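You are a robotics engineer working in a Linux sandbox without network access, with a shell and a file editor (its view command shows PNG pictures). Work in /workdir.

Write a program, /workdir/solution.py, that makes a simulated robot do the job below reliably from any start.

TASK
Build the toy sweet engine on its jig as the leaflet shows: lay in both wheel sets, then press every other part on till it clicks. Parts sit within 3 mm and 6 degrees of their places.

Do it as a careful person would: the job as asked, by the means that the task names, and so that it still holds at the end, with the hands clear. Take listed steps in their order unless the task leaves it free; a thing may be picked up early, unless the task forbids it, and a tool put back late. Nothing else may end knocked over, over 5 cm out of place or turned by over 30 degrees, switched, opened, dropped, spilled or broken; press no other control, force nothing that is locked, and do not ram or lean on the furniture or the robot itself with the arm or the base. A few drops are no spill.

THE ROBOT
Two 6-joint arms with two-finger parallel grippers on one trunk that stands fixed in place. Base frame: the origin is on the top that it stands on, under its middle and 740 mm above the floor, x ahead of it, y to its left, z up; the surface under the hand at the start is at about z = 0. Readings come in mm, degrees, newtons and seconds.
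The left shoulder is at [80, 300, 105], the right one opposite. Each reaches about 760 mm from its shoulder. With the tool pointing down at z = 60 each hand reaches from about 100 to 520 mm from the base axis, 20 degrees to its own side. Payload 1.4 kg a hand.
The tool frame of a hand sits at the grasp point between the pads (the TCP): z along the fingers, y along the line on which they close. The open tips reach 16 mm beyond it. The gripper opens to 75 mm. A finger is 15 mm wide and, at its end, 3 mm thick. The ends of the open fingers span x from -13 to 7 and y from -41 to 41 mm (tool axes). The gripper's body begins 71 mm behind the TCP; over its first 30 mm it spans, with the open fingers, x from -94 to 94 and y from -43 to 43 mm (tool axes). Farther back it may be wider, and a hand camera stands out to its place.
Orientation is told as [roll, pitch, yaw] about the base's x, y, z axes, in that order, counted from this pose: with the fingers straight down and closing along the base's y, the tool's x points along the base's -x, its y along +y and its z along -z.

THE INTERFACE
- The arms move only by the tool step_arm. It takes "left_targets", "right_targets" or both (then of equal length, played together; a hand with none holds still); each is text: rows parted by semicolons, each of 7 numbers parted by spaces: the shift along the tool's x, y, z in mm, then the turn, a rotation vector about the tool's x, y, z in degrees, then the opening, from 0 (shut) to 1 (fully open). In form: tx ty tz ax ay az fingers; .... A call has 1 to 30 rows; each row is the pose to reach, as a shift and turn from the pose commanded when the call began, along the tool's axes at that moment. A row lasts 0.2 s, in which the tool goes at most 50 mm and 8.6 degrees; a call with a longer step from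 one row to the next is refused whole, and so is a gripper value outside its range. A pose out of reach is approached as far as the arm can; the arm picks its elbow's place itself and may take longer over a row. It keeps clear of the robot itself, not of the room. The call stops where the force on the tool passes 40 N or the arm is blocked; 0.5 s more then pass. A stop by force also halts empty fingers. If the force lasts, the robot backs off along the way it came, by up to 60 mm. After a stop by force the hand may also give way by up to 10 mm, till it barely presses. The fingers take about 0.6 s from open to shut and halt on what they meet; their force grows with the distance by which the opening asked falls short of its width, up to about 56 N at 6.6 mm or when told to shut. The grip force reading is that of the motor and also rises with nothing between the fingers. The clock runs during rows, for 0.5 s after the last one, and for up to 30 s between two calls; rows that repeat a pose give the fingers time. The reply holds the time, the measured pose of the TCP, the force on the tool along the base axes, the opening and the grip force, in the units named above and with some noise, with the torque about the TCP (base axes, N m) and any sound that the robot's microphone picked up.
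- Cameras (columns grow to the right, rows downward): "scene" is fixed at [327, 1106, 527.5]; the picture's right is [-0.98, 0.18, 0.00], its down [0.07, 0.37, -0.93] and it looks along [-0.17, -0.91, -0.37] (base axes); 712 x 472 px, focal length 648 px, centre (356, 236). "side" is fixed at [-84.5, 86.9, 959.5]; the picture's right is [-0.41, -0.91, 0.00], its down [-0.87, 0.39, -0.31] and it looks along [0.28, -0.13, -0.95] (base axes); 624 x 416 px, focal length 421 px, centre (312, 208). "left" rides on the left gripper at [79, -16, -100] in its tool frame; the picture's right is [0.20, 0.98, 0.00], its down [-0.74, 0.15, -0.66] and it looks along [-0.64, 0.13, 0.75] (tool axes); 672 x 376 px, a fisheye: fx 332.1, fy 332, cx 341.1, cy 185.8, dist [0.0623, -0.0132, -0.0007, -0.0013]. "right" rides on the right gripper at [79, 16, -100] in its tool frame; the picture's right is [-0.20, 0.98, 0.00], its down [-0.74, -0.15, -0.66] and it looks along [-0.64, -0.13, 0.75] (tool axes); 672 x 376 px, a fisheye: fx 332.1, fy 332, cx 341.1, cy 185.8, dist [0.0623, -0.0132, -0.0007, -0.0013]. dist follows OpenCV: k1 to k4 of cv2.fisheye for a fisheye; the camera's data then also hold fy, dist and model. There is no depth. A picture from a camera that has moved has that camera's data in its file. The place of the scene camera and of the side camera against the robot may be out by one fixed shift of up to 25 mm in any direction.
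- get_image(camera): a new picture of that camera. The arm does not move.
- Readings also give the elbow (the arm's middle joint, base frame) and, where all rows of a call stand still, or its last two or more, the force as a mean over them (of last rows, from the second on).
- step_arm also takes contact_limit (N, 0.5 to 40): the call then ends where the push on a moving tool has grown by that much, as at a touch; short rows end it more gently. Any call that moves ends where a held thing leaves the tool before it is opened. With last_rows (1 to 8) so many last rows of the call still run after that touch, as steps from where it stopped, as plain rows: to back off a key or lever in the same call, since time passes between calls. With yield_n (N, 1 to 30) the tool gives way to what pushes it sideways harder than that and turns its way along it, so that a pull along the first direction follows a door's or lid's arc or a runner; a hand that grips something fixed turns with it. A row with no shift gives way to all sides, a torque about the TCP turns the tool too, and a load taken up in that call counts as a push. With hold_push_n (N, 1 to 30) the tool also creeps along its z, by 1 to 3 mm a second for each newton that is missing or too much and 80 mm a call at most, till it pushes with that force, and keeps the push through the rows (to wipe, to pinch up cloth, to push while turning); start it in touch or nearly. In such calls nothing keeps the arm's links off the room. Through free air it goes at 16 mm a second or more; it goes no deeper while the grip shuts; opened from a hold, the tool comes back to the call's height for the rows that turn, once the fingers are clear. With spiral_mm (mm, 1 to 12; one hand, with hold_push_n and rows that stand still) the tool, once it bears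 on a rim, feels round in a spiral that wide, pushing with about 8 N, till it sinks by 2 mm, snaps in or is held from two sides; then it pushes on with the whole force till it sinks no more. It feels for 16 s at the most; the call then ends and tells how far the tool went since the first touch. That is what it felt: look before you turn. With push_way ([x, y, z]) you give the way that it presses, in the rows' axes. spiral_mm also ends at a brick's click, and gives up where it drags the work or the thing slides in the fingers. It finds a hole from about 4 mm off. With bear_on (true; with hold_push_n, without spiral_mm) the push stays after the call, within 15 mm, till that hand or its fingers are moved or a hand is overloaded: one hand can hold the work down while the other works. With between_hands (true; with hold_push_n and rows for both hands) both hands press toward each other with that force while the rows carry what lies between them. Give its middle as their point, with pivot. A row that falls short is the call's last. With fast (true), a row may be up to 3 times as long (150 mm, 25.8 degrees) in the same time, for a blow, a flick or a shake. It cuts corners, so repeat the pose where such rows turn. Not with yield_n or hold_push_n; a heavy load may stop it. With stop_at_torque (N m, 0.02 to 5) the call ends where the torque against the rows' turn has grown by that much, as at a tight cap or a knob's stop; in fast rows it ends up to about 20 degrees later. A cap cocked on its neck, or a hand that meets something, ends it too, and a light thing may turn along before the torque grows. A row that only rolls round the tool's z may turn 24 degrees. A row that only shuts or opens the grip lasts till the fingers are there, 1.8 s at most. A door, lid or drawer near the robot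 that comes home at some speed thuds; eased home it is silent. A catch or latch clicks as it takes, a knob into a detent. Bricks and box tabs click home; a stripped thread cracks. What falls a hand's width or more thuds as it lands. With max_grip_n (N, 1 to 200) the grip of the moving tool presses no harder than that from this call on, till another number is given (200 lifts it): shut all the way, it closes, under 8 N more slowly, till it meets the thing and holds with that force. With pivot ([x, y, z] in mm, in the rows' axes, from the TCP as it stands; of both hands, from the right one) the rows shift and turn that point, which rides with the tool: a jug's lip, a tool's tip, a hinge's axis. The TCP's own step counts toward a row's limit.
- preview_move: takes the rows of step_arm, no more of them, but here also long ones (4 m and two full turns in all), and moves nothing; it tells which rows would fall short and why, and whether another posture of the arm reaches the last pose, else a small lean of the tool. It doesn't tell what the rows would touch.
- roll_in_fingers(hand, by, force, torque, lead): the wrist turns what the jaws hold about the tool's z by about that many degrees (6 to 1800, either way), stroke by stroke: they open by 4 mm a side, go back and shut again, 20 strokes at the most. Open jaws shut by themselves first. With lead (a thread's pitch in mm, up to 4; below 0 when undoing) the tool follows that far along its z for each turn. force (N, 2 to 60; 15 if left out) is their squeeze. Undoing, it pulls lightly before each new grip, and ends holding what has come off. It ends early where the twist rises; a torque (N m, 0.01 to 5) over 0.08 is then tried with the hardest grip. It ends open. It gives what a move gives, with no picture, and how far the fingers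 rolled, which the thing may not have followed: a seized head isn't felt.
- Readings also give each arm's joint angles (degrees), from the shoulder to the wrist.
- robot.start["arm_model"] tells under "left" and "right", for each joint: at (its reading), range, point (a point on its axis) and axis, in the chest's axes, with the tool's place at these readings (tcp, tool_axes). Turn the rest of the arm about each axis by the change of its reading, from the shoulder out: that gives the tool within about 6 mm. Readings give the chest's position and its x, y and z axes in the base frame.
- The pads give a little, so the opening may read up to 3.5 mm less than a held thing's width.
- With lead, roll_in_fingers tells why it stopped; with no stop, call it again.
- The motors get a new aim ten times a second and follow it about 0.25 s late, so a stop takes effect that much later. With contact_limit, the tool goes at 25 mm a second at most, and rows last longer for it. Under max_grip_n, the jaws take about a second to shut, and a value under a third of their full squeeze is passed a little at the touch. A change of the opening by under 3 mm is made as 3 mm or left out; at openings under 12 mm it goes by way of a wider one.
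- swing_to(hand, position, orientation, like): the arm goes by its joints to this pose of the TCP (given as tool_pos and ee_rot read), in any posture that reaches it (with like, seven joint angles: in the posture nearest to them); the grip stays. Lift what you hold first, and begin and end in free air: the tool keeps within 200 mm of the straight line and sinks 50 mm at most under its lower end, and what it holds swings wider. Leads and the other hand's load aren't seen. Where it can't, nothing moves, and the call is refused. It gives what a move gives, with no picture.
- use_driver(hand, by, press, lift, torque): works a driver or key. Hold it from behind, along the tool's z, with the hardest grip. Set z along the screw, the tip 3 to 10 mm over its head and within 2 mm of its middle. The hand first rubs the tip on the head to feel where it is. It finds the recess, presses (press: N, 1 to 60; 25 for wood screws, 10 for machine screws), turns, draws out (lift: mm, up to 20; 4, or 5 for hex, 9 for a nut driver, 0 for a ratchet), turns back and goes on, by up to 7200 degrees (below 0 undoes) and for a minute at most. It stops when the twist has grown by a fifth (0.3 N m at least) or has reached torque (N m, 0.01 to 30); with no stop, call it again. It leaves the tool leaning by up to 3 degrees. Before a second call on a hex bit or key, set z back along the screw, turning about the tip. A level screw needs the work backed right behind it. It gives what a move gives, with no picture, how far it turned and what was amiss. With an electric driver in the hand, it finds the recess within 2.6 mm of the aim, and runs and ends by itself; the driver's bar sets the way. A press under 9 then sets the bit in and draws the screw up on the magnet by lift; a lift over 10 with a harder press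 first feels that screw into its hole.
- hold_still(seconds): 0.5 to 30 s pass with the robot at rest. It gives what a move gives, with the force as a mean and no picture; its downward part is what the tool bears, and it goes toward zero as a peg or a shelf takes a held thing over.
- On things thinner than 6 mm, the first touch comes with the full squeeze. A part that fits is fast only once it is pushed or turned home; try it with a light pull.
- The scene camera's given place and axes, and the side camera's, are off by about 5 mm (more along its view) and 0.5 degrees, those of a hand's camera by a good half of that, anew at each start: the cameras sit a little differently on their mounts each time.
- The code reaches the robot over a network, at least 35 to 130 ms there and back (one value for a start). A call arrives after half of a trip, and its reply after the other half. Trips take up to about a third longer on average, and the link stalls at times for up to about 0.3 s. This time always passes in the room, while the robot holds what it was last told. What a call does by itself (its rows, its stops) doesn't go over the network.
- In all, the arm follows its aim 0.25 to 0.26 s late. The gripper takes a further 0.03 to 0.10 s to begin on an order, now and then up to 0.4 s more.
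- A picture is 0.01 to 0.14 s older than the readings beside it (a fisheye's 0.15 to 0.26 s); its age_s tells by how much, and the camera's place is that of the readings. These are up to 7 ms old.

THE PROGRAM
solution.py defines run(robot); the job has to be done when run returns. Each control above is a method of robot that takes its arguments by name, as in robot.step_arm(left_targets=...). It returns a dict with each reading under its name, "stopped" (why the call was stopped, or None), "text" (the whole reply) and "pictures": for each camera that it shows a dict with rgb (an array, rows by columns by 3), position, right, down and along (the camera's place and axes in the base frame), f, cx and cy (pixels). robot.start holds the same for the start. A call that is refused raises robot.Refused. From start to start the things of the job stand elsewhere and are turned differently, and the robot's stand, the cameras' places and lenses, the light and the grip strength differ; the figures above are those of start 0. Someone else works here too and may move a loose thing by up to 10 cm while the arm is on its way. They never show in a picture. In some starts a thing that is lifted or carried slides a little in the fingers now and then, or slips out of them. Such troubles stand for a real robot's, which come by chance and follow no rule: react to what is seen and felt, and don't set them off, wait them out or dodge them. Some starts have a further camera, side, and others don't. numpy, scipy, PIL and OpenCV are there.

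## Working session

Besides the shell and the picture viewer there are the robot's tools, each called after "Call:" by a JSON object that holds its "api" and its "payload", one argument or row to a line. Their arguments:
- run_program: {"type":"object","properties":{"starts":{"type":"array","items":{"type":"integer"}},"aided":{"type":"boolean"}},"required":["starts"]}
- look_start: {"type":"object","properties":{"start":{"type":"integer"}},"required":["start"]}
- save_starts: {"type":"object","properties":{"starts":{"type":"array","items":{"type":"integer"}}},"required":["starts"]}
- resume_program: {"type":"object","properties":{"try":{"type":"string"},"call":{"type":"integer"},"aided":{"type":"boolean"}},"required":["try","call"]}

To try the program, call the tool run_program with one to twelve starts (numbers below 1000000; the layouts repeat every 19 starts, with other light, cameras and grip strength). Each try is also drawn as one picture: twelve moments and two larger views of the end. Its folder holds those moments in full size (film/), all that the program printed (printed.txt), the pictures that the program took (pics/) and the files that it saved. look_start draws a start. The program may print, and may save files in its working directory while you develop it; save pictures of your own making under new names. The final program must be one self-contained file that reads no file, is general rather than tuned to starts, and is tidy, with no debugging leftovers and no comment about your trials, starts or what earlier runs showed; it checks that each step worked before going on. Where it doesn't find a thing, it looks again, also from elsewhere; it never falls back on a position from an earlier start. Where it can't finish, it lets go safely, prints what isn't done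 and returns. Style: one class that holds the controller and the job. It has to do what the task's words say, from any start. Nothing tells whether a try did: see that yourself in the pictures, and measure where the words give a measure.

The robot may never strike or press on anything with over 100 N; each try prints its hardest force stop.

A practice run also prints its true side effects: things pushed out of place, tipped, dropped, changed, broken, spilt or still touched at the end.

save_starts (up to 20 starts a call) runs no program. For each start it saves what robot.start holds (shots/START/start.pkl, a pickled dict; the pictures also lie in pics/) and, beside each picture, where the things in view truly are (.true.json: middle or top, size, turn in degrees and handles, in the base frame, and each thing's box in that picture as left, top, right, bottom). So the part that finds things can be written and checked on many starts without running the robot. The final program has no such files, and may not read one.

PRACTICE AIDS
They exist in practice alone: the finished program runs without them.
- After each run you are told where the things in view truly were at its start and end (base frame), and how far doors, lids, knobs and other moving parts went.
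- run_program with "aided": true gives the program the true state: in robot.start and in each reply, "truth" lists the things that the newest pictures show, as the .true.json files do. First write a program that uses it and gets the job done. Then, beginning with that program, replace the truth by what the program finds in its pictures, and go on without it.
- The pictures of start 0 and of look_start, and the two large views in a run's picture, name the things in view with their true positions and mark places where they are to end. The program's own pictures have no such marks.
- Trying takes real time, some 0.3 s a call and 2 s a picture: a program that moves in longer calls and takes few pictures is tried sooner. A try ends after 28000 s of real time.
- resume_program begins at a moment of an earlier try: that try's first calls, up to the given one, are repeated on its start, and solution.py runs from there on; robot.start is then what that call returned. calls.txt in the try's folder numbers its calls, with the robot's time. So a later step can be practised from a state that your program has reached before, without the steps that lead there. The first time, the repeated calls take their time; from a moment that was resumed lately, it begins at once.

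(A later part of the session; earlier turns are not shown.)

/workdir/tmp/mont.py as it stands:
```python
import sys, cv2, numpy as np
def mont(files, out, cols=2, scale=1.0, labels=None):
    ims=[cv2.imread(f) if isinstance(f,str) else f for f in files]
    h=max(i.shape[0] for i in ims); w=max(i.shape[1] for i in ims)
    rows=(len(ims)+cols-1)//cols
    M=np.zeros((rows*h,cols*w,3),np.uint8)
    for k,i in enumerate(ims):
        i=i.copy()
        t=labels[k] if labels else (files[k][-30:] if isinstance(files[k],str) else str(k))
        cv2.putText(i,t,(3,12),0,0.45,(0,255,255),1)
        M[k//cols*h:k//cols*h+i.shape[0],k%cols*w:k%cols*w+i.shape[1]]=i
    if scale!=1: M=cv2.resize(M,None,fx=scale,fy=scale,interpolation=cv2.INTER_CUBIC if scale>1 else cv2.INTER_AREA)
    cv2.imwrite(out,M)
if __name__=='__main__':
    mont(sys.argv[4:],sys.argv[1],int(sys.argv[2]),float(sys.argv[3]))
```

View /workdir/tmp/a.png

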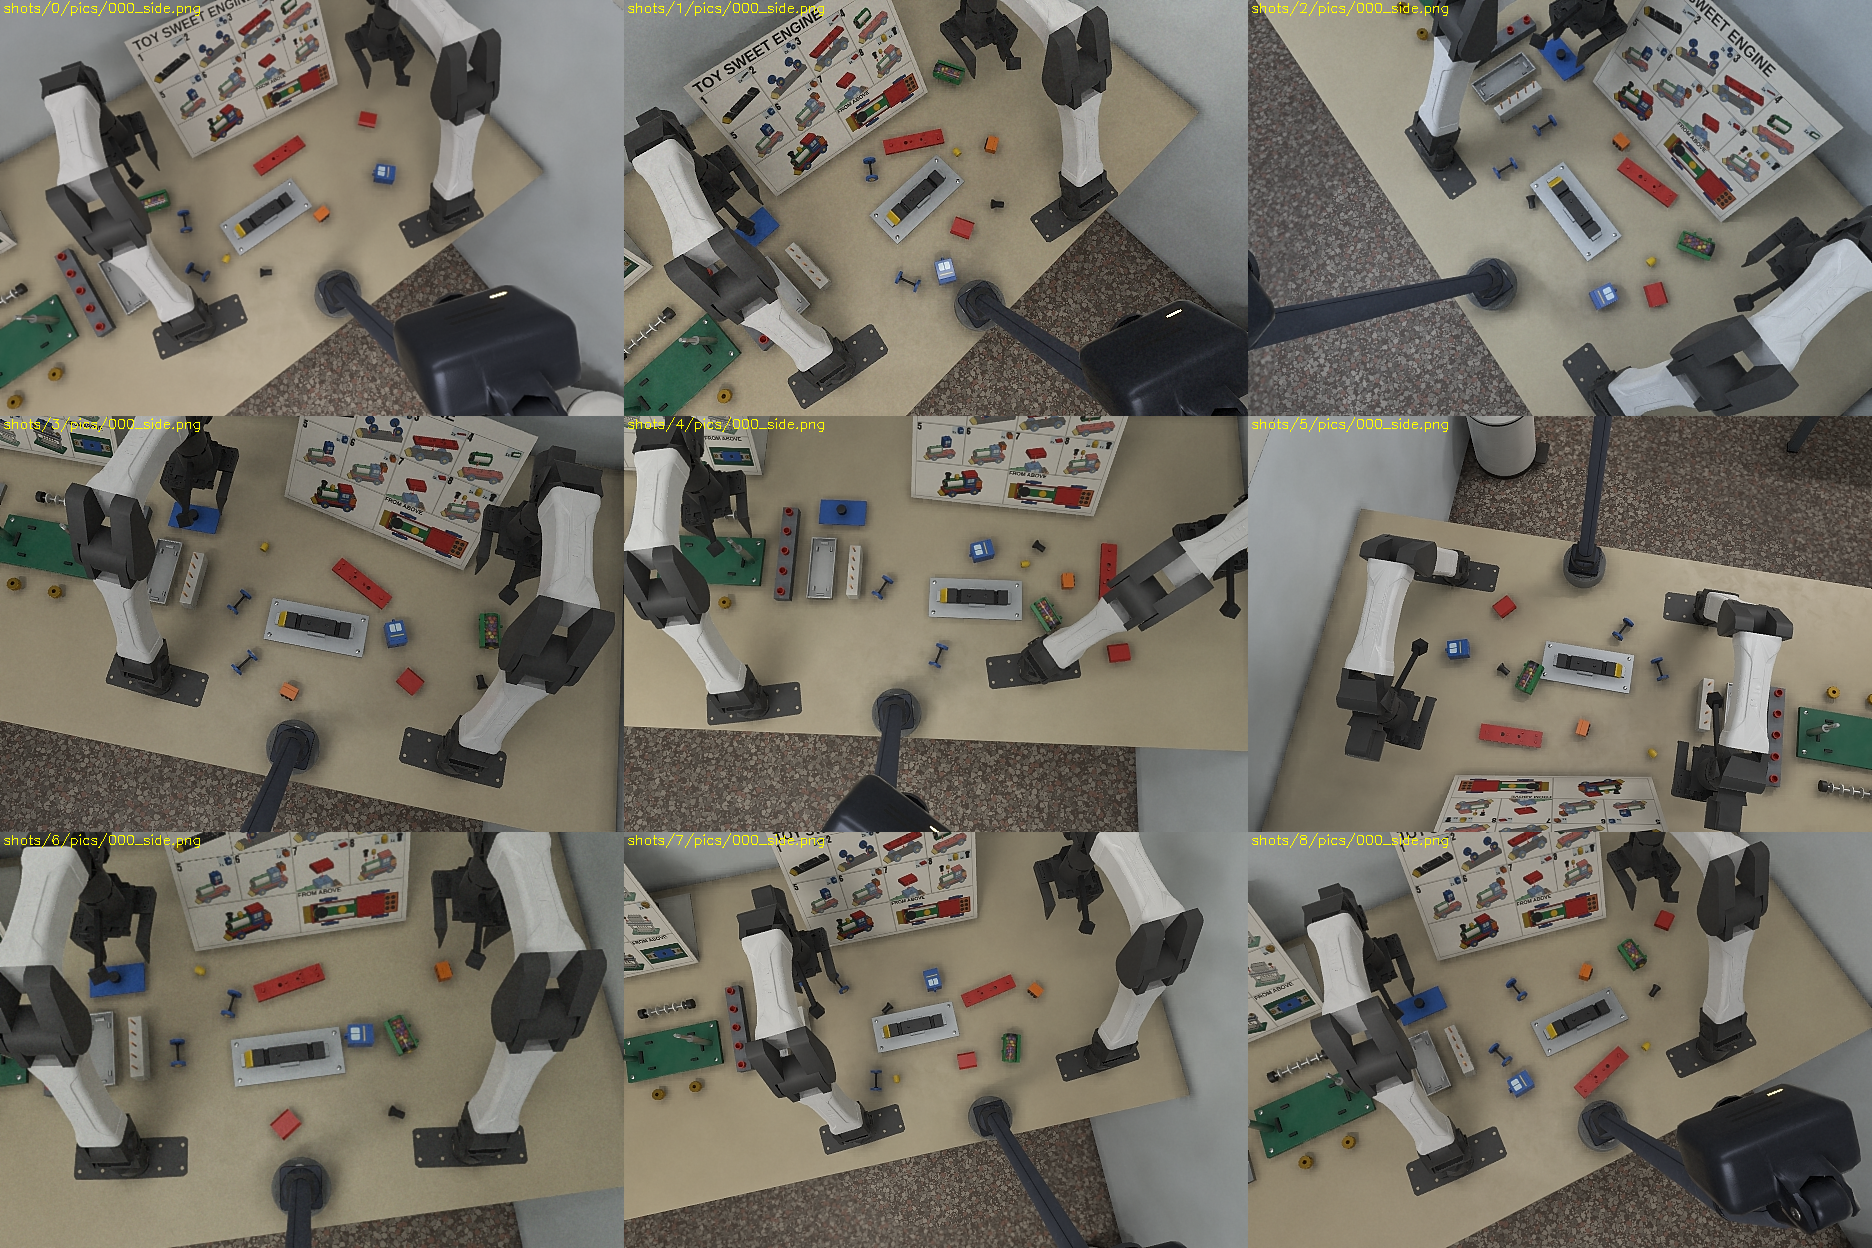

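View /workdir/tmp/b.png

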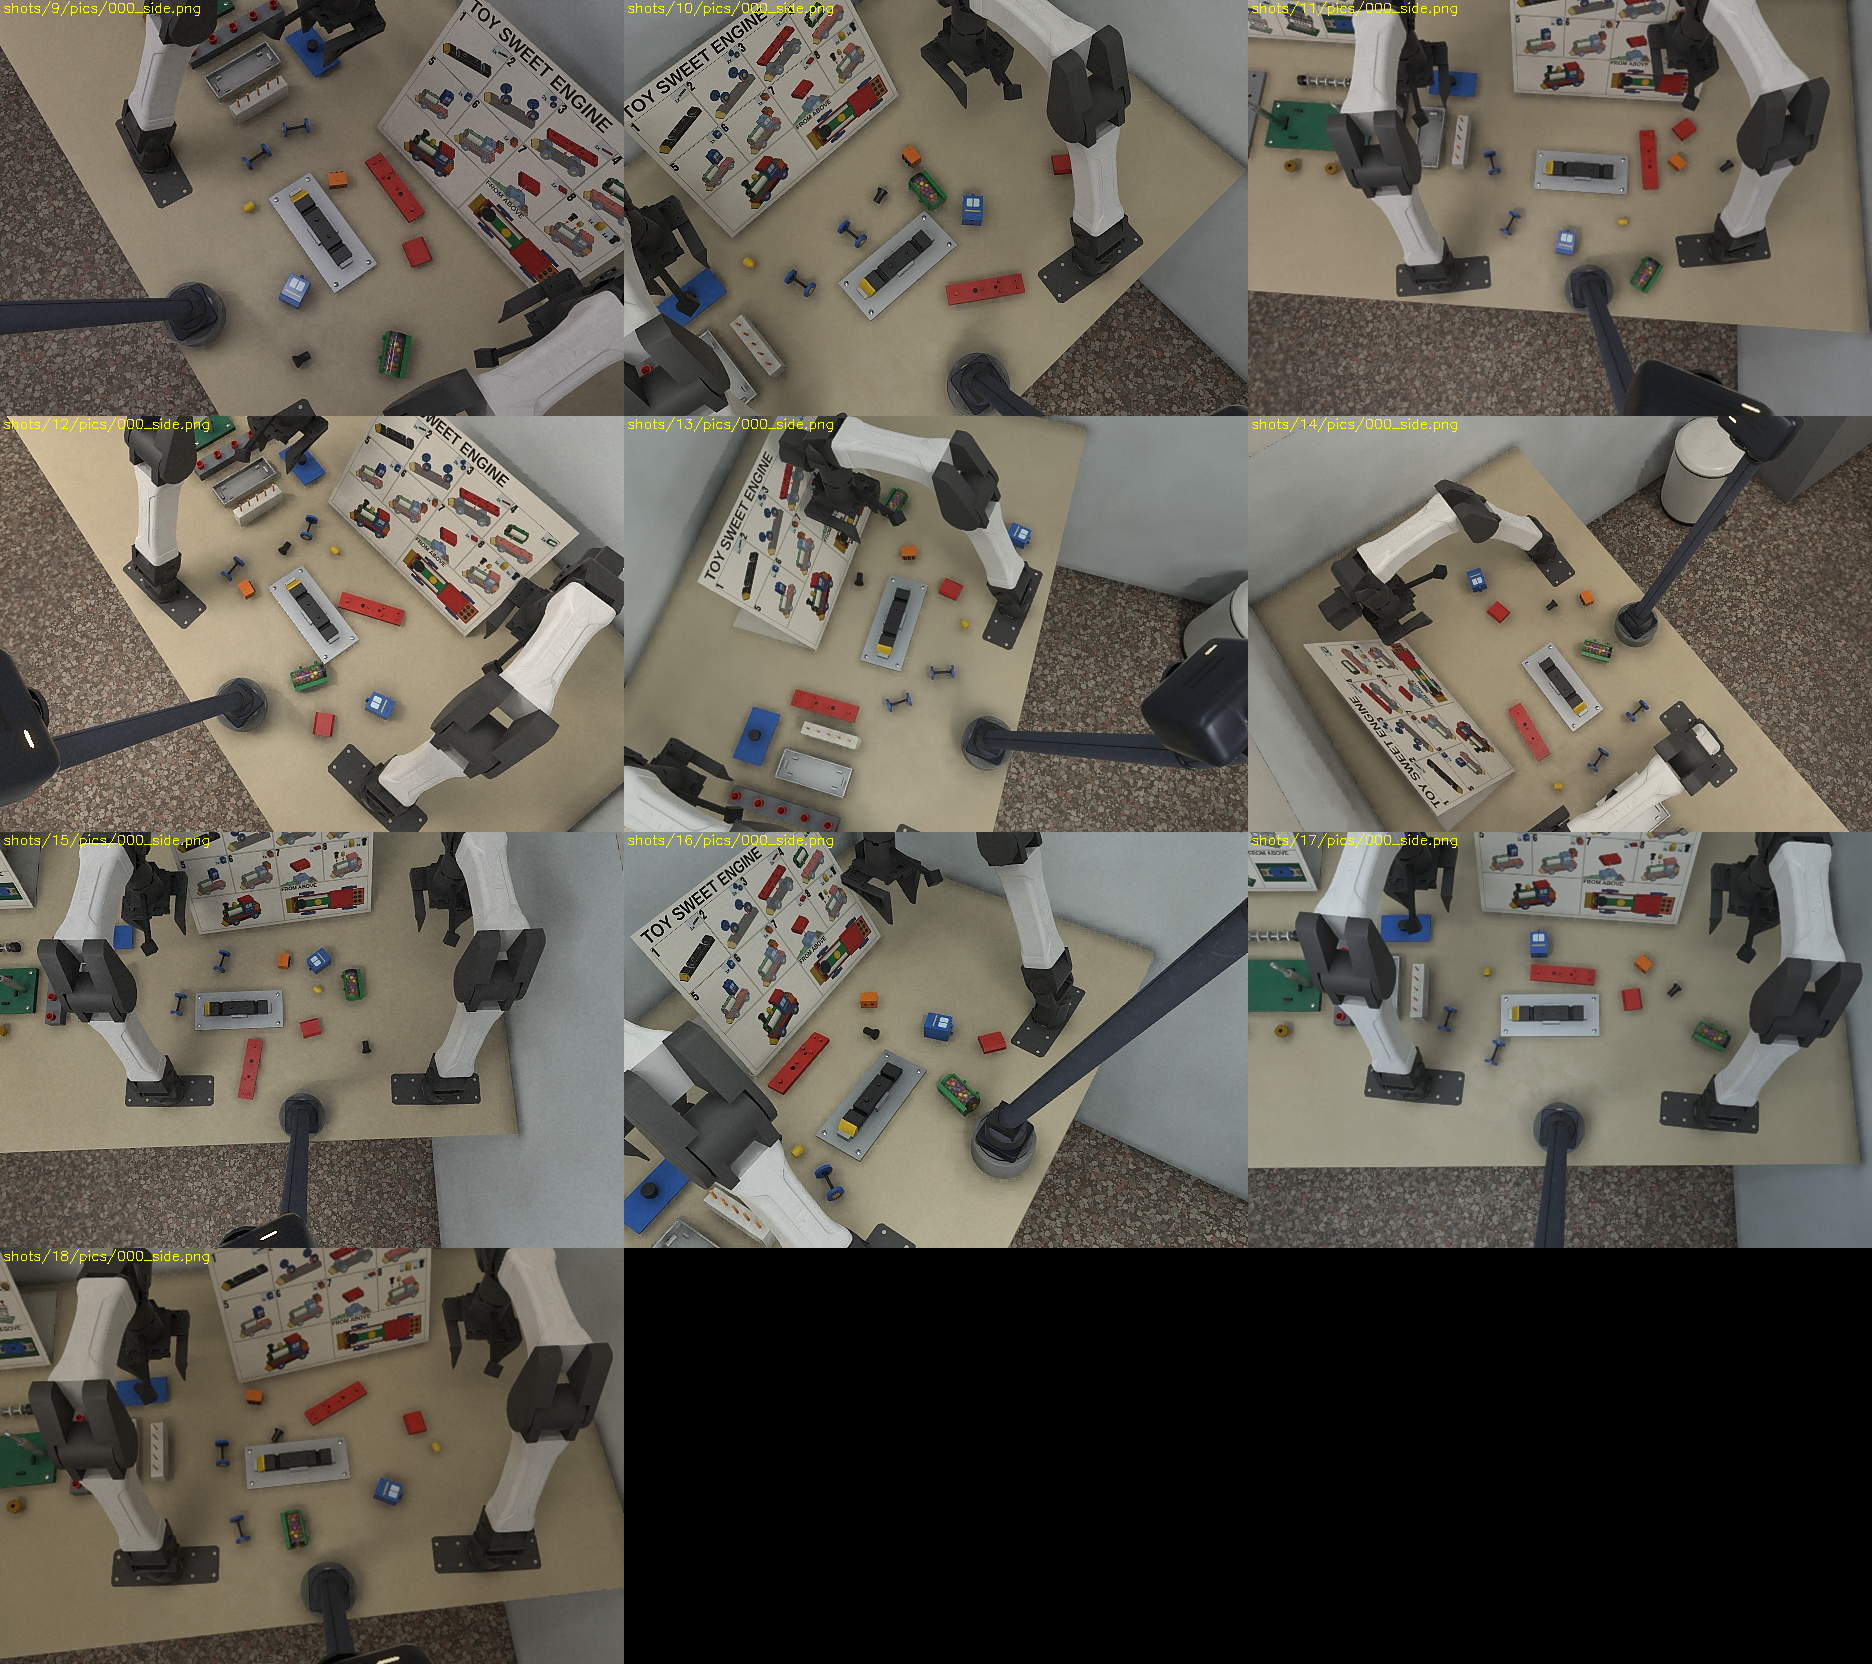

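View /workdir/tmp/c.png

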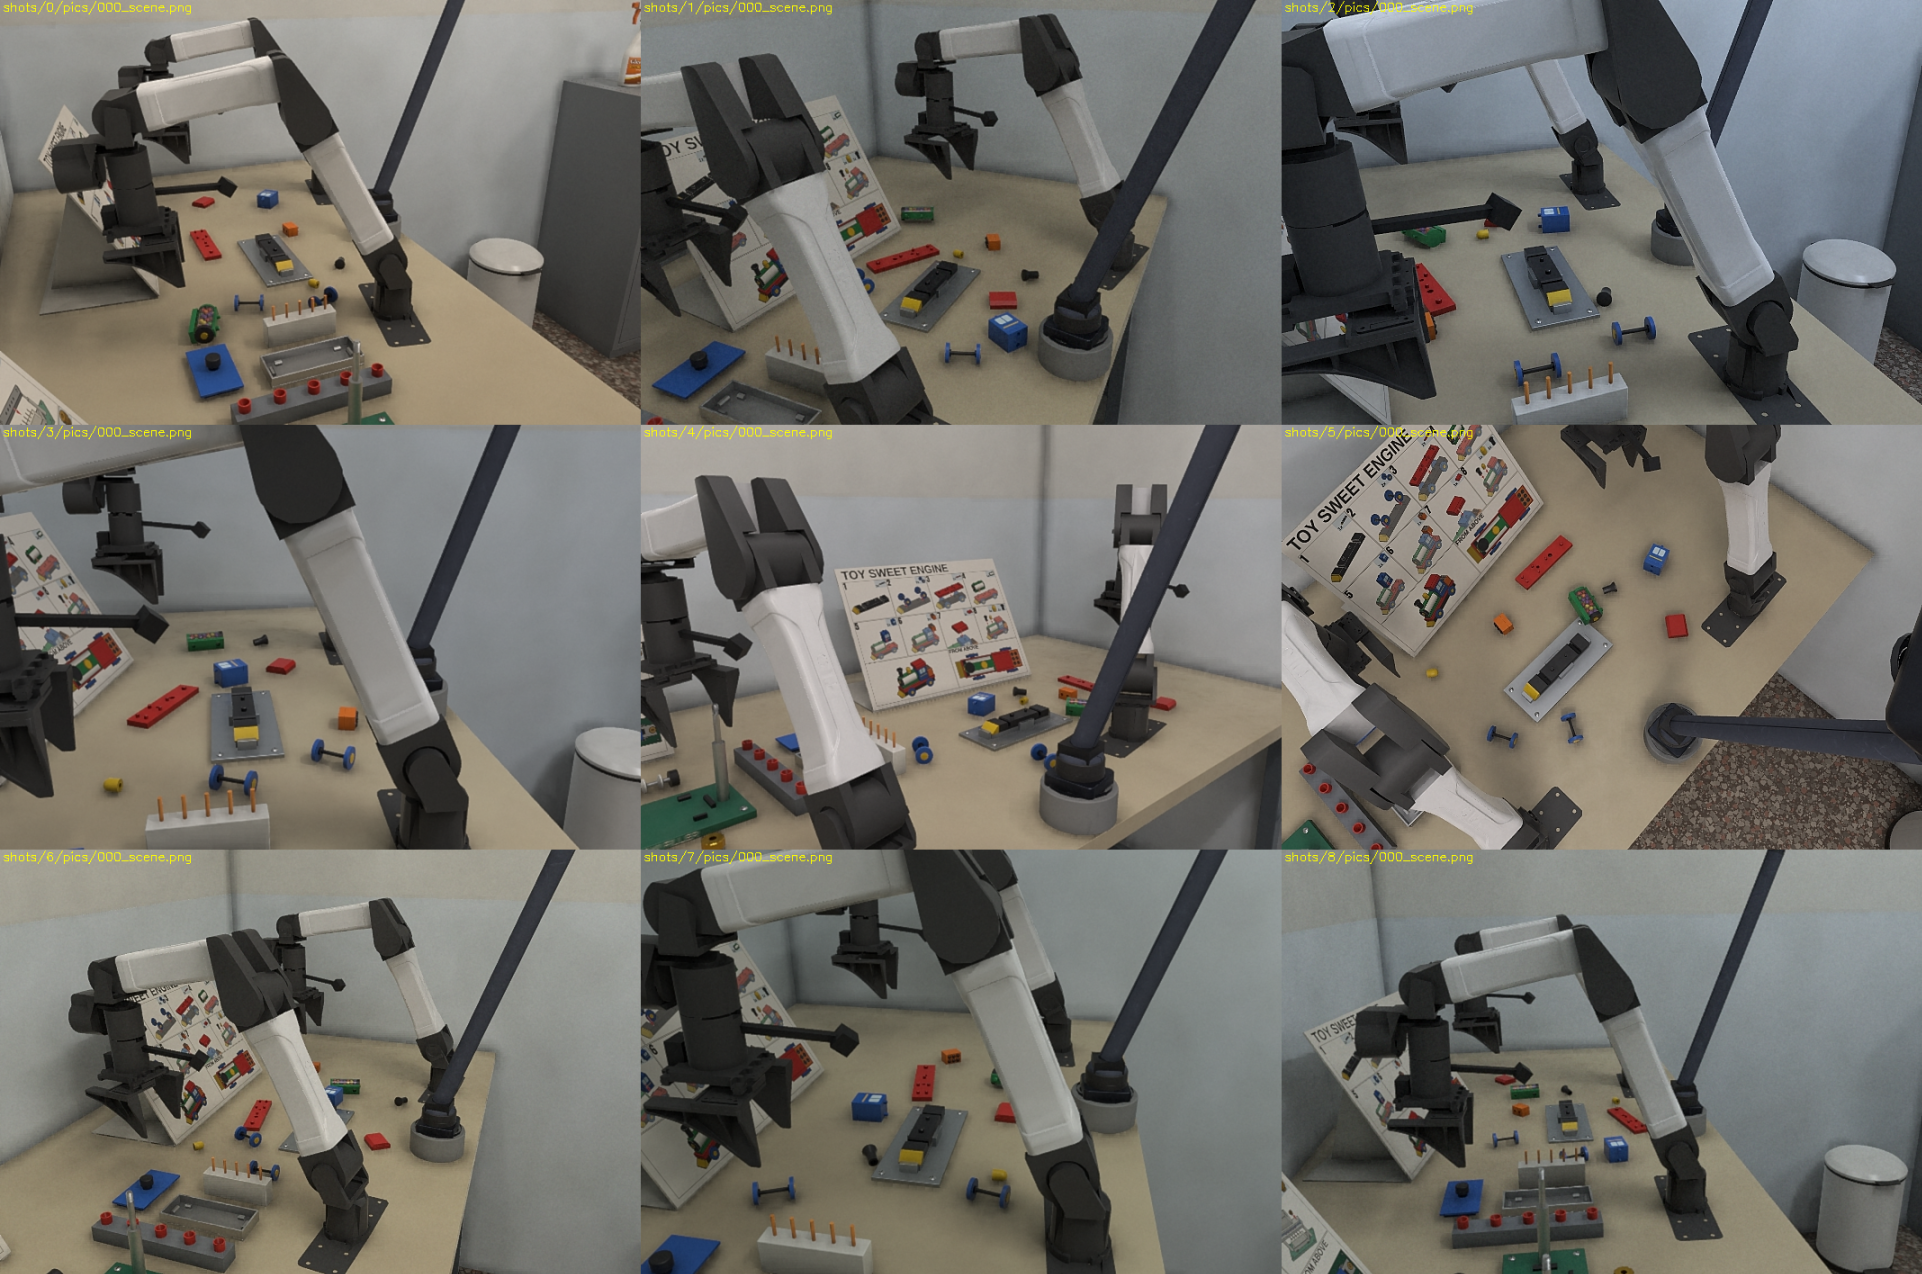

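```bash
cd /workdir; cat > lib0.py <<'E'
import numpy as np, cv2, pickle
from scipy.spatial.transform import Rotation as Rot
R0=np.diag([-1.,1,-1])
def rpy(r,p,y): return Rot.from_euler('xyz',[r,p,y],degrees=True).as_matrix()@R0
def ypr(yaw,pitch=0,roll=0): return rpy(roll,pitch,yaw)
class Arm:
    def __init__(s,robot,aided=False):
        s.robot=robot; s.last=robot.start; s.cmd={}; s.open={'left':1.,'right':1.}; s.log=[]
        for h in('left','right'): s.cmd[h]=s.meas(h)
    def meas(s,h): return np.array(s.last[h+'_tool_pos']),rpy(*s.last[h+'_ee_rot'])
    def rows(s,h,p,R,o,step=30,astep=7,hold=0):
        p0,Ra=s.cmd[h]; d=Ra.T@(np.array(p,float)-p0); w=Rot.from_matrix(Ra.T@R).as_rotvec(degrees=True)
        n=int(max(1,np.ceil(np.linalg.norm(d)/step),np.ceil(np.linalg.norm(w)/astep)))
        fr=list(np.arange(1,n+1)/n)+[1]*hold
        return ';'.join(' '.join('%.3f'%v for v in [*(d*f),*(w*f),o]) for f in fr)
    def go(s,h,p,R,o=None,step=30,astep=7,hold=0,**k):
        if o is None:o=s.open[h]
        r=s.robot.step_arm(**{h+'_targets':s.rows(h,p,R,o,step,astep,hold)},**k)
        s.last=r; s.open[h]=o; s.cmd[h]=(np.array(p,float),R)
        pm,Rm=s.meas(h)
        print(h,'cmd',np.round(p,1),'err',np.round(pm-p,1),np.round(Rot.from_matrix(Rm@R.T).as_rotvec(degrees=True),1),'F',r[h+'_force'],'q',r[h+'_joint angles'],'gap',r[h+'_finger_gap'],'stop',r['stopped'],'t',r['time_s'],list(r.get('pictures',{})))
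        return r
    def pic(s,c,tag=''):
        r=s.robot.get_image(camera=c); 
        s.log.append((tag,c,r)); return r
    def save(s): pickle.dump(s.log,open('log.pkl','wb'))
E
cat lib0.py > solution.py; cat >> solution.py <<'E'
def run(robot):
    print([m for m in dir(robot) if not m.startswith('_')])
    a=Arm(robot)
    h='right'
    r=a.go(h,[330,-280,200],ypr(0)); print(r['text']); print(r.keys())
    r=a.go(h,[340,-100,200],ypr(0,-20)); r=a.pic(h); print(r['text']); print(r.keys())
    a.go(h,[400,-130,190],ypr(10,-15)); a.pic(h)
    a.go(h,[390,-20,190],ypr(10,-15)); a.pic(h)
    a.go(h,[370,60,190],ypr(10,-15)); a.pic(h)
    a.go(h,[380,50,110],ypr(10,-10)); a.pic(h)
    a.go(h,[400,-90,110],ypr(10,-10)); a.pic(h)
    a.go(h,[240,70,90],ypr(12,0)); a.pic(h)
    a.go(h,[235,70,60],ypr(12,0)); a.pic(h)
    a.go(h,[235,70,70],ypr(90,0)); a.pic(h)
    a.go(h,[300,-250,150],ypr(0,0)); a.pic(h)
    a.save()
E
```

```text
(no output)
```

Call:
{"api": "run_program", "payload": {
  "starts": [0],
  "aided": true
}}

```text
start 0: the program ran to its end; ended at 19 s after 21 calls; force stops 0; side effects: none; picture: runs/002_start0/film.png
truly, at the start (base frame, mm): wheel set middle [170.0, 264.0, 14.0], turned -50.0 degrees; wheel set middle [294.0, 253.0, 14.0], turned -99.0 degrees; engine deck middle [365.0, -13.0, 8.0], turned -77.0 degrees; sweet-filled boiler middle [365.0, 306.0, 15.0], turned -95.0 degrees; engine cab middle [215.0, -221.0, 16.0], turned 148.0 degrees; cab roof middle [368.0, -257.0, 7.0], turned 53.0 degrees; coal bunker middle [182.0, -45.0, 11.0], turned -162.0 degrees; engine chimney middle [109.0, 126.0, 9.0], turned -109.0 degrees; steam dome middle [175.0, 195.0, 8.0], turned -46.0 degrees; hopper lid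 middle [356.0, 415.0, 15.0], turned -78.0 degrees; straw magazine middle [223.0, 346.0, 32.0], turned 12.0 degrees; spill pan middle [217.0, 422.0, 9.0], turned 12.0 degrees; filling nozzle middle [320.0, 525.0, 20.0], turned -78.0 degrees; filling nozzle middle [275.0, 516.0, 20.0], turned -78.0 degrees; filling nozzle middle [230.0, 506.0, 20.0], turned -78.0 degrees; engine chassis middle [234.0, 80.0, 24.0], turned -78.0 degrees
truly, at the end (base frame, mm): wheel set middle [170.0, 264.0, 14.0], turned -50.0 degrees; wheel set middle [294.0, 253.0, 14.0], turned -99.0 degrees; engine deck middle [365.0, -13.0, 8.0], turned -77.0 degrees; sweet-filled boiler middle [365.0, 306.0, 15.0], turned -95.0 degrees; engine cab middle [215.0, -221.0, 16.0], turned 148.0 degrees; cab roof middle [368.0, -257.0, 7.0], turned 53.0 degrees; coal bunker middle [182.0, -45.0, 11.0], turned -162.0 degrees; engine chimney middle [109.0, 126.0, 9.0], turned -109.0 degrees; steam dome middle [175.0, 195.0, 8.0], turned -46.0 degrees; hopper lid middle [356.0, 415.0, 15.0], turned -78.0 degrees; straw magazine middle [223.0, 346.0, 32.0], turned 12.0 degrees; spill pan middle [217.0, 422.0, 9.0], turned 12.0 degrees; filling nozzle middle [320.0, 525.0, 20.0], turned -78.0 degrees; filling nozzle middle [275.0, 516.0, 20.0], turned -78.0 degrees; filling nozzle middle [230.0, 506.0, 20.0], turned -78.0 degrees; engine chassis middle [234.0, 79.0, 24.0], turned -79.0 degrees
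 1.7]
right_elbow: [158.9, -296.9, 356.9]
right hand out of reach, approached as far as the arm can: row 3 (row 3: joint 4 at its end (1 is at the shoulder); short by 17.0 mm and 0.0 degrees)
right joints allow a turn about the tool's z of: [120.0, -120.0]
chest position: [0.1, -0.1, 105.0]
chest axes: [[1.0, 0.0, 0.0], [0.0, 1.0, 0.0], [0.0, 0.0, 1.0]]
dict_keys(['stopped', 'text', 'time_s', 'left_tool_pos', 'left_ee_rot', 'left_force', 'left_ft_torque', 'left_finger_gap', 'left_gripper_force', 'left_joint angles', 'left_elbow', 'right_tool_pos', 'right_ee_rot', 'right_force', 'right_ft_torque', 'right_finger_gap', 'right_gripper_force', 'right_joint angles', 'right_elbow', 'right hand out of reach, approached as far as the arm can', "right joints allow a turn about the tool's z of", 'chest position', 'chest axes', 'truth', 'pictures'])
right cmd [ 340 -100  200] err [ 19.   -8.4 -36.5] [-0.1  2.8  1.5] F [-4.0, -1.4, -2.3] q [33.3, 13.6, 0.0, 79.8, 71.9, 99.1, 30.6] gap 75.0 stop None t 3.1 []
taken
dict_keys(['stopped', 'text', 'taken', 'truth', 'pictures'])
right cmd [ 400 -130  190] err [ 28.9  -6.6 -30.1] [ 0.2 -1.2 -1.6] F [-8.6, -3.5, -6.1] q [24.1, 25.7, 0.0, 64.3, 74.4, 94.3, 15.0] gap 75.0 stop None t 4.5 []
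right cmd [390 -20 190] err [ 29.1  -3.3 -27.2] [ 2.1 -0.7  1.4] F [-8.8, -7.2, -6.8] q [37.2, 42.9, 0.0, 35.6, 86.1, 95.3, 25.3] gap 75.0 stop None t 5.9 []
right cmd [370  60 190] err [ 45.9 -85.  -26.8] [ 1.5 -0.1  0.7] F [-9.6, -7.8, -7.1] q [37.3, 43.1, 0.0, 35.0, 87.4, 95.6, 26.2] gap 75.0 stop None t 6.7 []
right cmd [380  50 110] err [ 42.2 -87.2 -20.7] [-0.2 -0.4 -0.8] F [-0.3, 0.9, 2.3] q [35.3, 42.3, 0.0, 53.7, 74.6, 94.8, 25.7] gap 75.0 stop None t 7.9 []
right cmd [400 -90 110] err [ 45.2 -85.1 -44. ] [-0.9  2.  -1.8] F [10.5, 2.8, 2.8] q [17.7, 33.1, 0.0, 74.3, 64.9, 91.9, 9.3] gap 75.0 stop None t 9.5 []
right cmd [240  70  90] err [ 48.9 -86.  -31.5] [ 0.7 -0.9  1.2] F [-3.7, -2.9, -1.2] q [47.3, 28.6, 0.0, 83.7, 66.7, 90.2, 34.1] gap 75.0 stop None t 11.8 []
right cmd [235  70  60] err [ 47.8 -88.2 -21.3] [ 0.3 -0.4  0.1] F [1.5, -1.9, 2.3] q [47.6, 28.6, 0.0, 88.3, 62.5, 90.1, 35.5] gap 75.0 stop None t 12.8 []
right cmd [235  70  70] err [ 69.2 -56.1 -30.2] [ 6.7 -4.5 -3.2] F [6.6, 9.9, 2.4] q [55.5, 30.3, 0.0, 84.8, 56.8, 90.1, -31.4] gap 74.8 stop None t 15.8 []
right cmd [ 300 -250  150] err [ 46.9 -85.6 -34.7] [-0.3 -1.1  1.2] F [-6.8, 0.5, -2.9] q [-5.9, 12.2, 0.0, 93.0, 73.6, 90.2, -7.1] gap 75.0 stop None t 19.1 []
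```

```bash
cd /workdir; ls runs/002_start0 runs/002_start0/pics; head -c 2500 runs/002_start0/printed.txt; cat runs/002_start0/calls.txt | cut -c1-200 | head -8
```

```text
runs/002_start0:
calls.txt
film
film.png
log.pkl
pics
printed.txt
solution.py

runs/002_start0/pics:
000_left.json
000_left.png
000_right.json
000_right.png
000_scene.json
000_scene.png
000_side.json
000_side.png
003_right.json
003_right.png
005_right.json
005_right.png
008_right.json
008_right.png
010_right.json
010_right.png
012_right.json
012_right.png
014_right.json
014_right.png
017_right.json
017_right.png
019_right.json
019_right.png
021_right.json
021_right.png
024_right.json
024_right.png
['Refused', 'start']
right cmd [ 330 -280  200] err [ 34.4  -6.6 -33.8] [ 0.7 -0.5  0.2] F [4.8, -0.9, 2.2] q [1.9, 17.5, 0.0, 74.9, 87.1, 89.3, 1.7] gap 75.0 stop None t 1.2 []
time_s: 1.2
left_tool_pos: [397.9, 292.3, 112.5]
left_ee_rot: [-0.9, 0.7, 0.2]
left_force: [-0.1, -0.3, 0.3]
left_ft_torque: [-0.02, -0.02, 0.04]
left_finger_gap: 75.0
left_gripper_force: 0.1
left_joint angles: [0.7, 25.2, 0.0, 76.6, 78.8, 89.1, 0.9]
left_elbow: [193.0, 298.0, 344.0]
right_tool_pos: [364.4, -286.6, 166.2]
right_ee_rot: [0.7, -0.5, 0.2]
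right_force: [4.8, -0.9, 2.2]
right_ft_torque: [0.03, -0.06, 0.07]
right_finger_gap: 75.0
right_gripper_force: 0.1
right_joint angles: [1.9, 17.5, 0.0, 74.9, 87.1, 89.3, 1.7]
right_elbow: [158.9, -296.9, 356.9]
right hand out of reach, approached as far as the arm can: row 3 (row 3: joint 4 at its end (1 is at the shoulder); short by 17.0 mm and 0.0 degrees)
right joints allow a turn about the tool's z of: [120.0, -120.0]
chest position: [0.1, -0.1, 105.0]
chest axes: [[1.0, 0.0, 0.0], [0.0, 1.0, 0.0], [0.0, 0.0, 1.0]]
dict_keys(['stopped', 'text', 'time_s', 'left_tool_pos', 'left_ee_rot', 'left_force', 'left_ft_torque', 'left_finger_gap', 'left_gripper_force', 'left_joint angles', 'left_elbow', 'right_tool_pos', 'right_ee_rot', 'right_force', 'right_ft_torque', 'right_finger_gap', 'right_gripper_force', 'right_joint angles', 'right_elbow', 'right hand out of reach, approached as far as the arm can', "right joints allow a turn about the tool's z of", 'chest position', 'chest axes', 'truth', 'pictures'])
right cmd [ 340 -100  200] err [ 19.   -8.4 -36.5] [-0.1  2.8  1.5] F [-4.0, -1.4, -2.3] q [33.3, 13.6, 0.0, 79.8, 71.9, 99.1, 30.6] gap 75.0 stop None t 3.1 []
taken
dict_keys(['stopped', 'text', 'taken', 'truth', 'pictures'])
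right cmd [ 400 -130  190] err [ 28.9  -6.6 -30.1] [ 0.2 -1.2 -1.6] F [-8.6, -3.5, -6.1] q [24.1, 25.7, 0.0, 64.3, 74.4, 94.3, 15.0] gap 75.0 stop None t 4.5 []
right cmd [390 -20 190] err [ 29.1  -3.3 -27.2] [ 2.1 -0.7  1.4] F [-8.8, -7.2, -6.8] q [37.2, 42.9, 0.0, 35.6, 86.1, 95.3, 25.3] gap 75.0 stop None t 5.9 []
right cmd [370  60 190] err [ 45.9 -85.  -26.8] [ 1.5 -0.1  0.7] F [-9.6, -7.8, -7.1] q [37.3, 43.1, 0.0, 35.0, 87.4, 95.6, 26.2] gap 75.0 stop None t 6.7 []
right cmd [380  50 110] err [ 42.2 -87.2 -20.7] [-0.2 -0.4 -0.8] F [-0.3, 0.9, 2.3] q [35.3, 42.3, 0.0, 53.7, 74.6, 94.8, 25.7] gap 75.0 stop None t 7.9 []
right cmd [400 -90 110] err [ 45.2 -85.1 -44. ] [-0.9  2.  -1.8] F [10.5, 2.8, 2.8] q [1 1.2 s step_arm
2 3.1 s step_arm
3 3.2 s get_image
4 4.5 s step_arm
5 4.5 s get_image
6 5.9 s step_arm
7 5.9 s get_image
8 6.7 s step_arm
```

```bash
cd /workdir; python3 tmp/mont.py tmp/a.png 2 1.3 runs/002_start0/pics/0{03,05,08,12,17,19}_right.png; python3 - <<'E'
import cv2
a=cv2.imread('/workdir/runs/002_start0/pics/005_right.png'); b=cv2.imread('/workdir/runs/002_start0/pics/008_right.png')
import numpy as np
cv2.imwrite('/workdir/tmp/b.png',cv2.resize(np.vstack([a[::-1,::-1],b[::-1,::-1]]),None,fx=2.2,fy=2.2,interpolation=cv2.INTER_CUBIC))
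E
```

```text
(no output)
```

View /workdir/tmp/a.png

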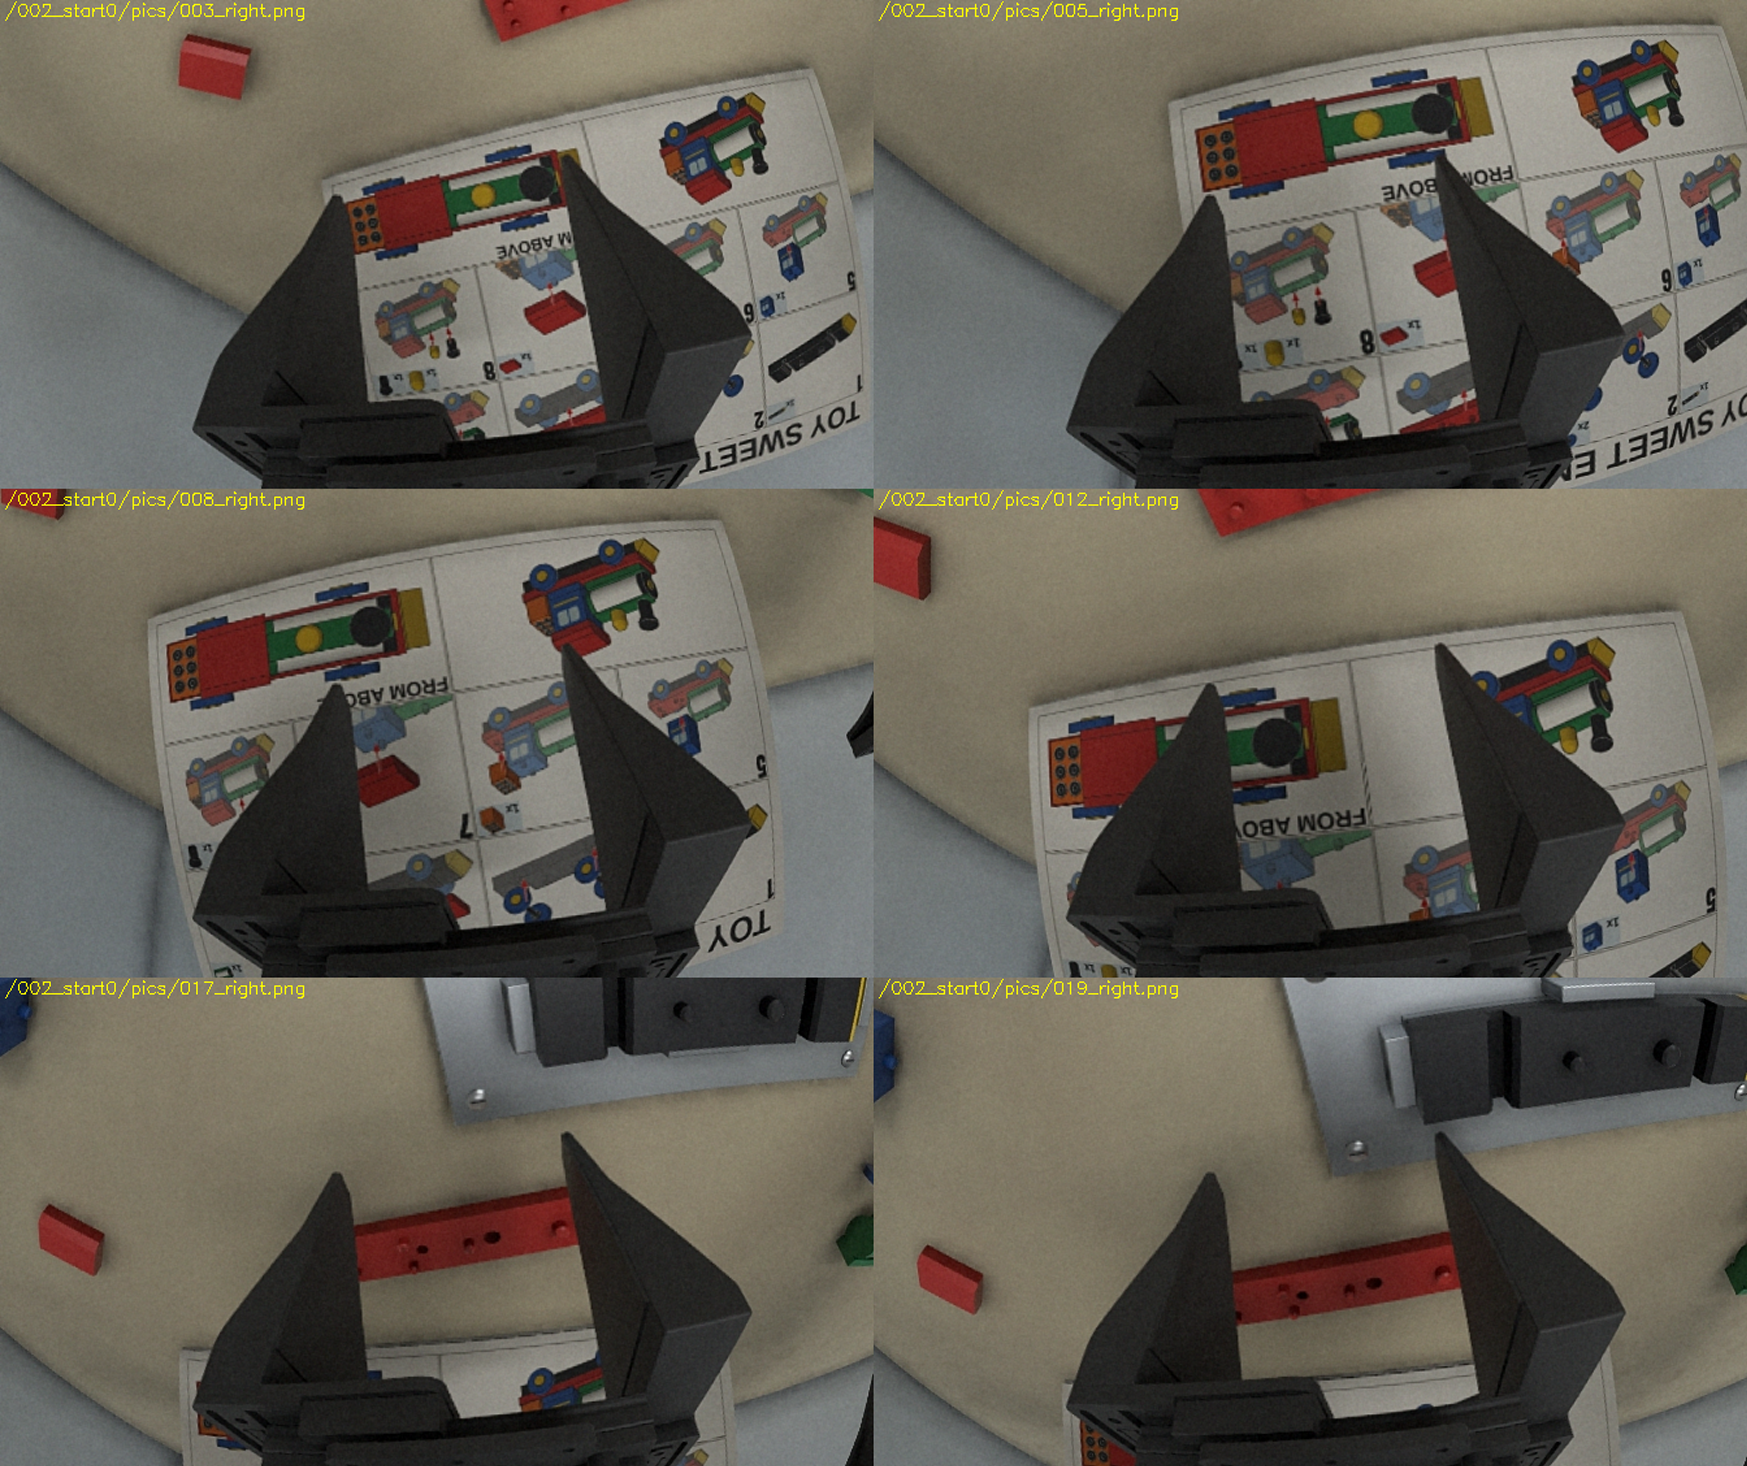

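```bash
cd /workdir; cat > tmp/fitk.py <<'E'
import pickle,numpy as np,re,sys
sys.path.insert(0,'/workdir')
from lib0 import *
for s in (0,1,4,13):
  d=pickle.load(open(f'shots/{s}/start.pkl','rb'))
  for h in('left','right'):
    m=d['arm_model'][h]; P=np.array(m['point']); A=np.array(m['axis']); T=np.array(m['tool_axes']); t=np.array(m['tcp'])
    print(s,h,m['at'],P[0],'L1',np.linalg.norm(P[3]-P[1]).round(2),'L2',np.linalg.norm(P[4]-P[3]).round(2))
    z4=np.cross(A[4],A[5])*(1 if h=='right' else -1)
    print('   J5',((P[5]-P[4])@z4).round(2),((P[5]-P[4])@A[4]).round(2),'J6',(T@(P[6]-t)).round(2),'J5 in tool',(T@(P[5]-t)).round(2), d['chest position'], d[h+'_tool_pos'],t)
E
python3 tmp/fitk.py
```

```text
0 left [0.69, 25.23, 0.0, 76.59, 78.84, 89.13, 0.94] [ 60.  300.  -40.9] L1 264.07 L2 252.26
   J5 -73.95 0.06 J6 [-4.3970e+01  4.0000e-02 -1.3094e+02] J5 in tool [ -83.45   -0.66 -166.3 ] [0.1, -0.1, 105.0] [397.8, 292.7, 112.6] [397.8 292.7   7.7]
0 right [0.6, 25.83, 0.0, 73.84, 81.43, 89.23, 0.89] [  60.  -300.   -40.9] L1 264.06 L2 252.25
   J5 -73.95 0.0 J6 [-4.4050e+01  6.0000e-02 -1.3099e+02] J5 in tool [ -83.56    0.63 -166.37] [0.1, -0.1, 105.0] [397.9, -293.4, 121.1] [ 397.9 -293.6   16.2]
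1 left [0.73, 24.87, 0.0, 76.14, 79.18, 89.24, 1.02] [ 60.  300.  -40.9] L1 264.07 L2 252.31
   J5 -73.96 0.0 J6 [-4.4040e+01  4.0000e-02 -1.3107e+02] J5 in tool [ -83.51   -0.72 -166.3 ] [-0.3, -0.1, 105.1] [398.2, 292.7, 116.5] [398.1 292.7  11.5]
1 right [0.52, 25.95, 0.0, 73.75, 81.33, 89.24, 0.93] [  60.  -300.   -40.9] L1 264.01 L2 252.25
   J5 -74.0 -0.04 J6 [-4.3920e+01 -6.0000e-02 -1.3104e+02] J5 in tool [ -83.48    0.59 -166.37] [-0.3, -0.1, 105.1] [398.7, -294.0, 120.7] [ 398.8 -294.    15.8]
4 left [0.52, 25.28, 0.0, 76.62, 78.65, 89.32, 1.1] [ 60.  300.  -40.9] L1 263.97 L2 252.24
   J5 -73.93 -0.05 J6 [-4.4040e+01  1.0000e-02 -1.3095e+02] J5 in tool [ -83.49   -0.8  -166.33] [-0.1, -0.1, 104.9] [398.6, 294.1, 111.8] [398.5 294.1   7.1]
4 right [-62.42, 22.46, 0.0, 79.74, 77.81, 90.55, -61.41] [  60.  -300.   -40.9] L1 264.03 L2 252.23
   J5 -73.99 0.01 J6 [-4.3980e+01  2.0000e-02 -1.3109e+02] J5 in tool [ -62.89  -34.7  -166.4 ] [-0.1, -0.1, 104.9] [187.2, -630.4, 115.9] [ 187.3 -630.5   10.9]
13 left [0.51, 25.03, 0.0, 76.69, 78.99, 89.09, 1.12] [ 60.  300.  -40.9] L1 264.0 L2 252.27
   J5 -74.02 0.04 J6 [-4.3980e+01  6.0000e-02 -1.3099e+02] J5 in tool [ -83.54   -0.73 -166.28] [-0.2, -0.1, 104.9] [396.8, 293.4, 113.5] [396.8 293.5   8.5]
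13 right [0.53, 25.8, 0.0, 73.8, 81.43, 89.07, 0.84] [  60.  -300.   -40.9] L1 264.02 L2 252.28
   J5 -74.0 -0.05 J6 [-4.4020e+01 -5.0000e-02 -1.3094e+02] J5 in tool [ -83.48    0.53 -166.27] [-0.2, -0.1, 104.9] [398.1, -293.4, 121.6] [ 398.1 -293.5   16.6]
```

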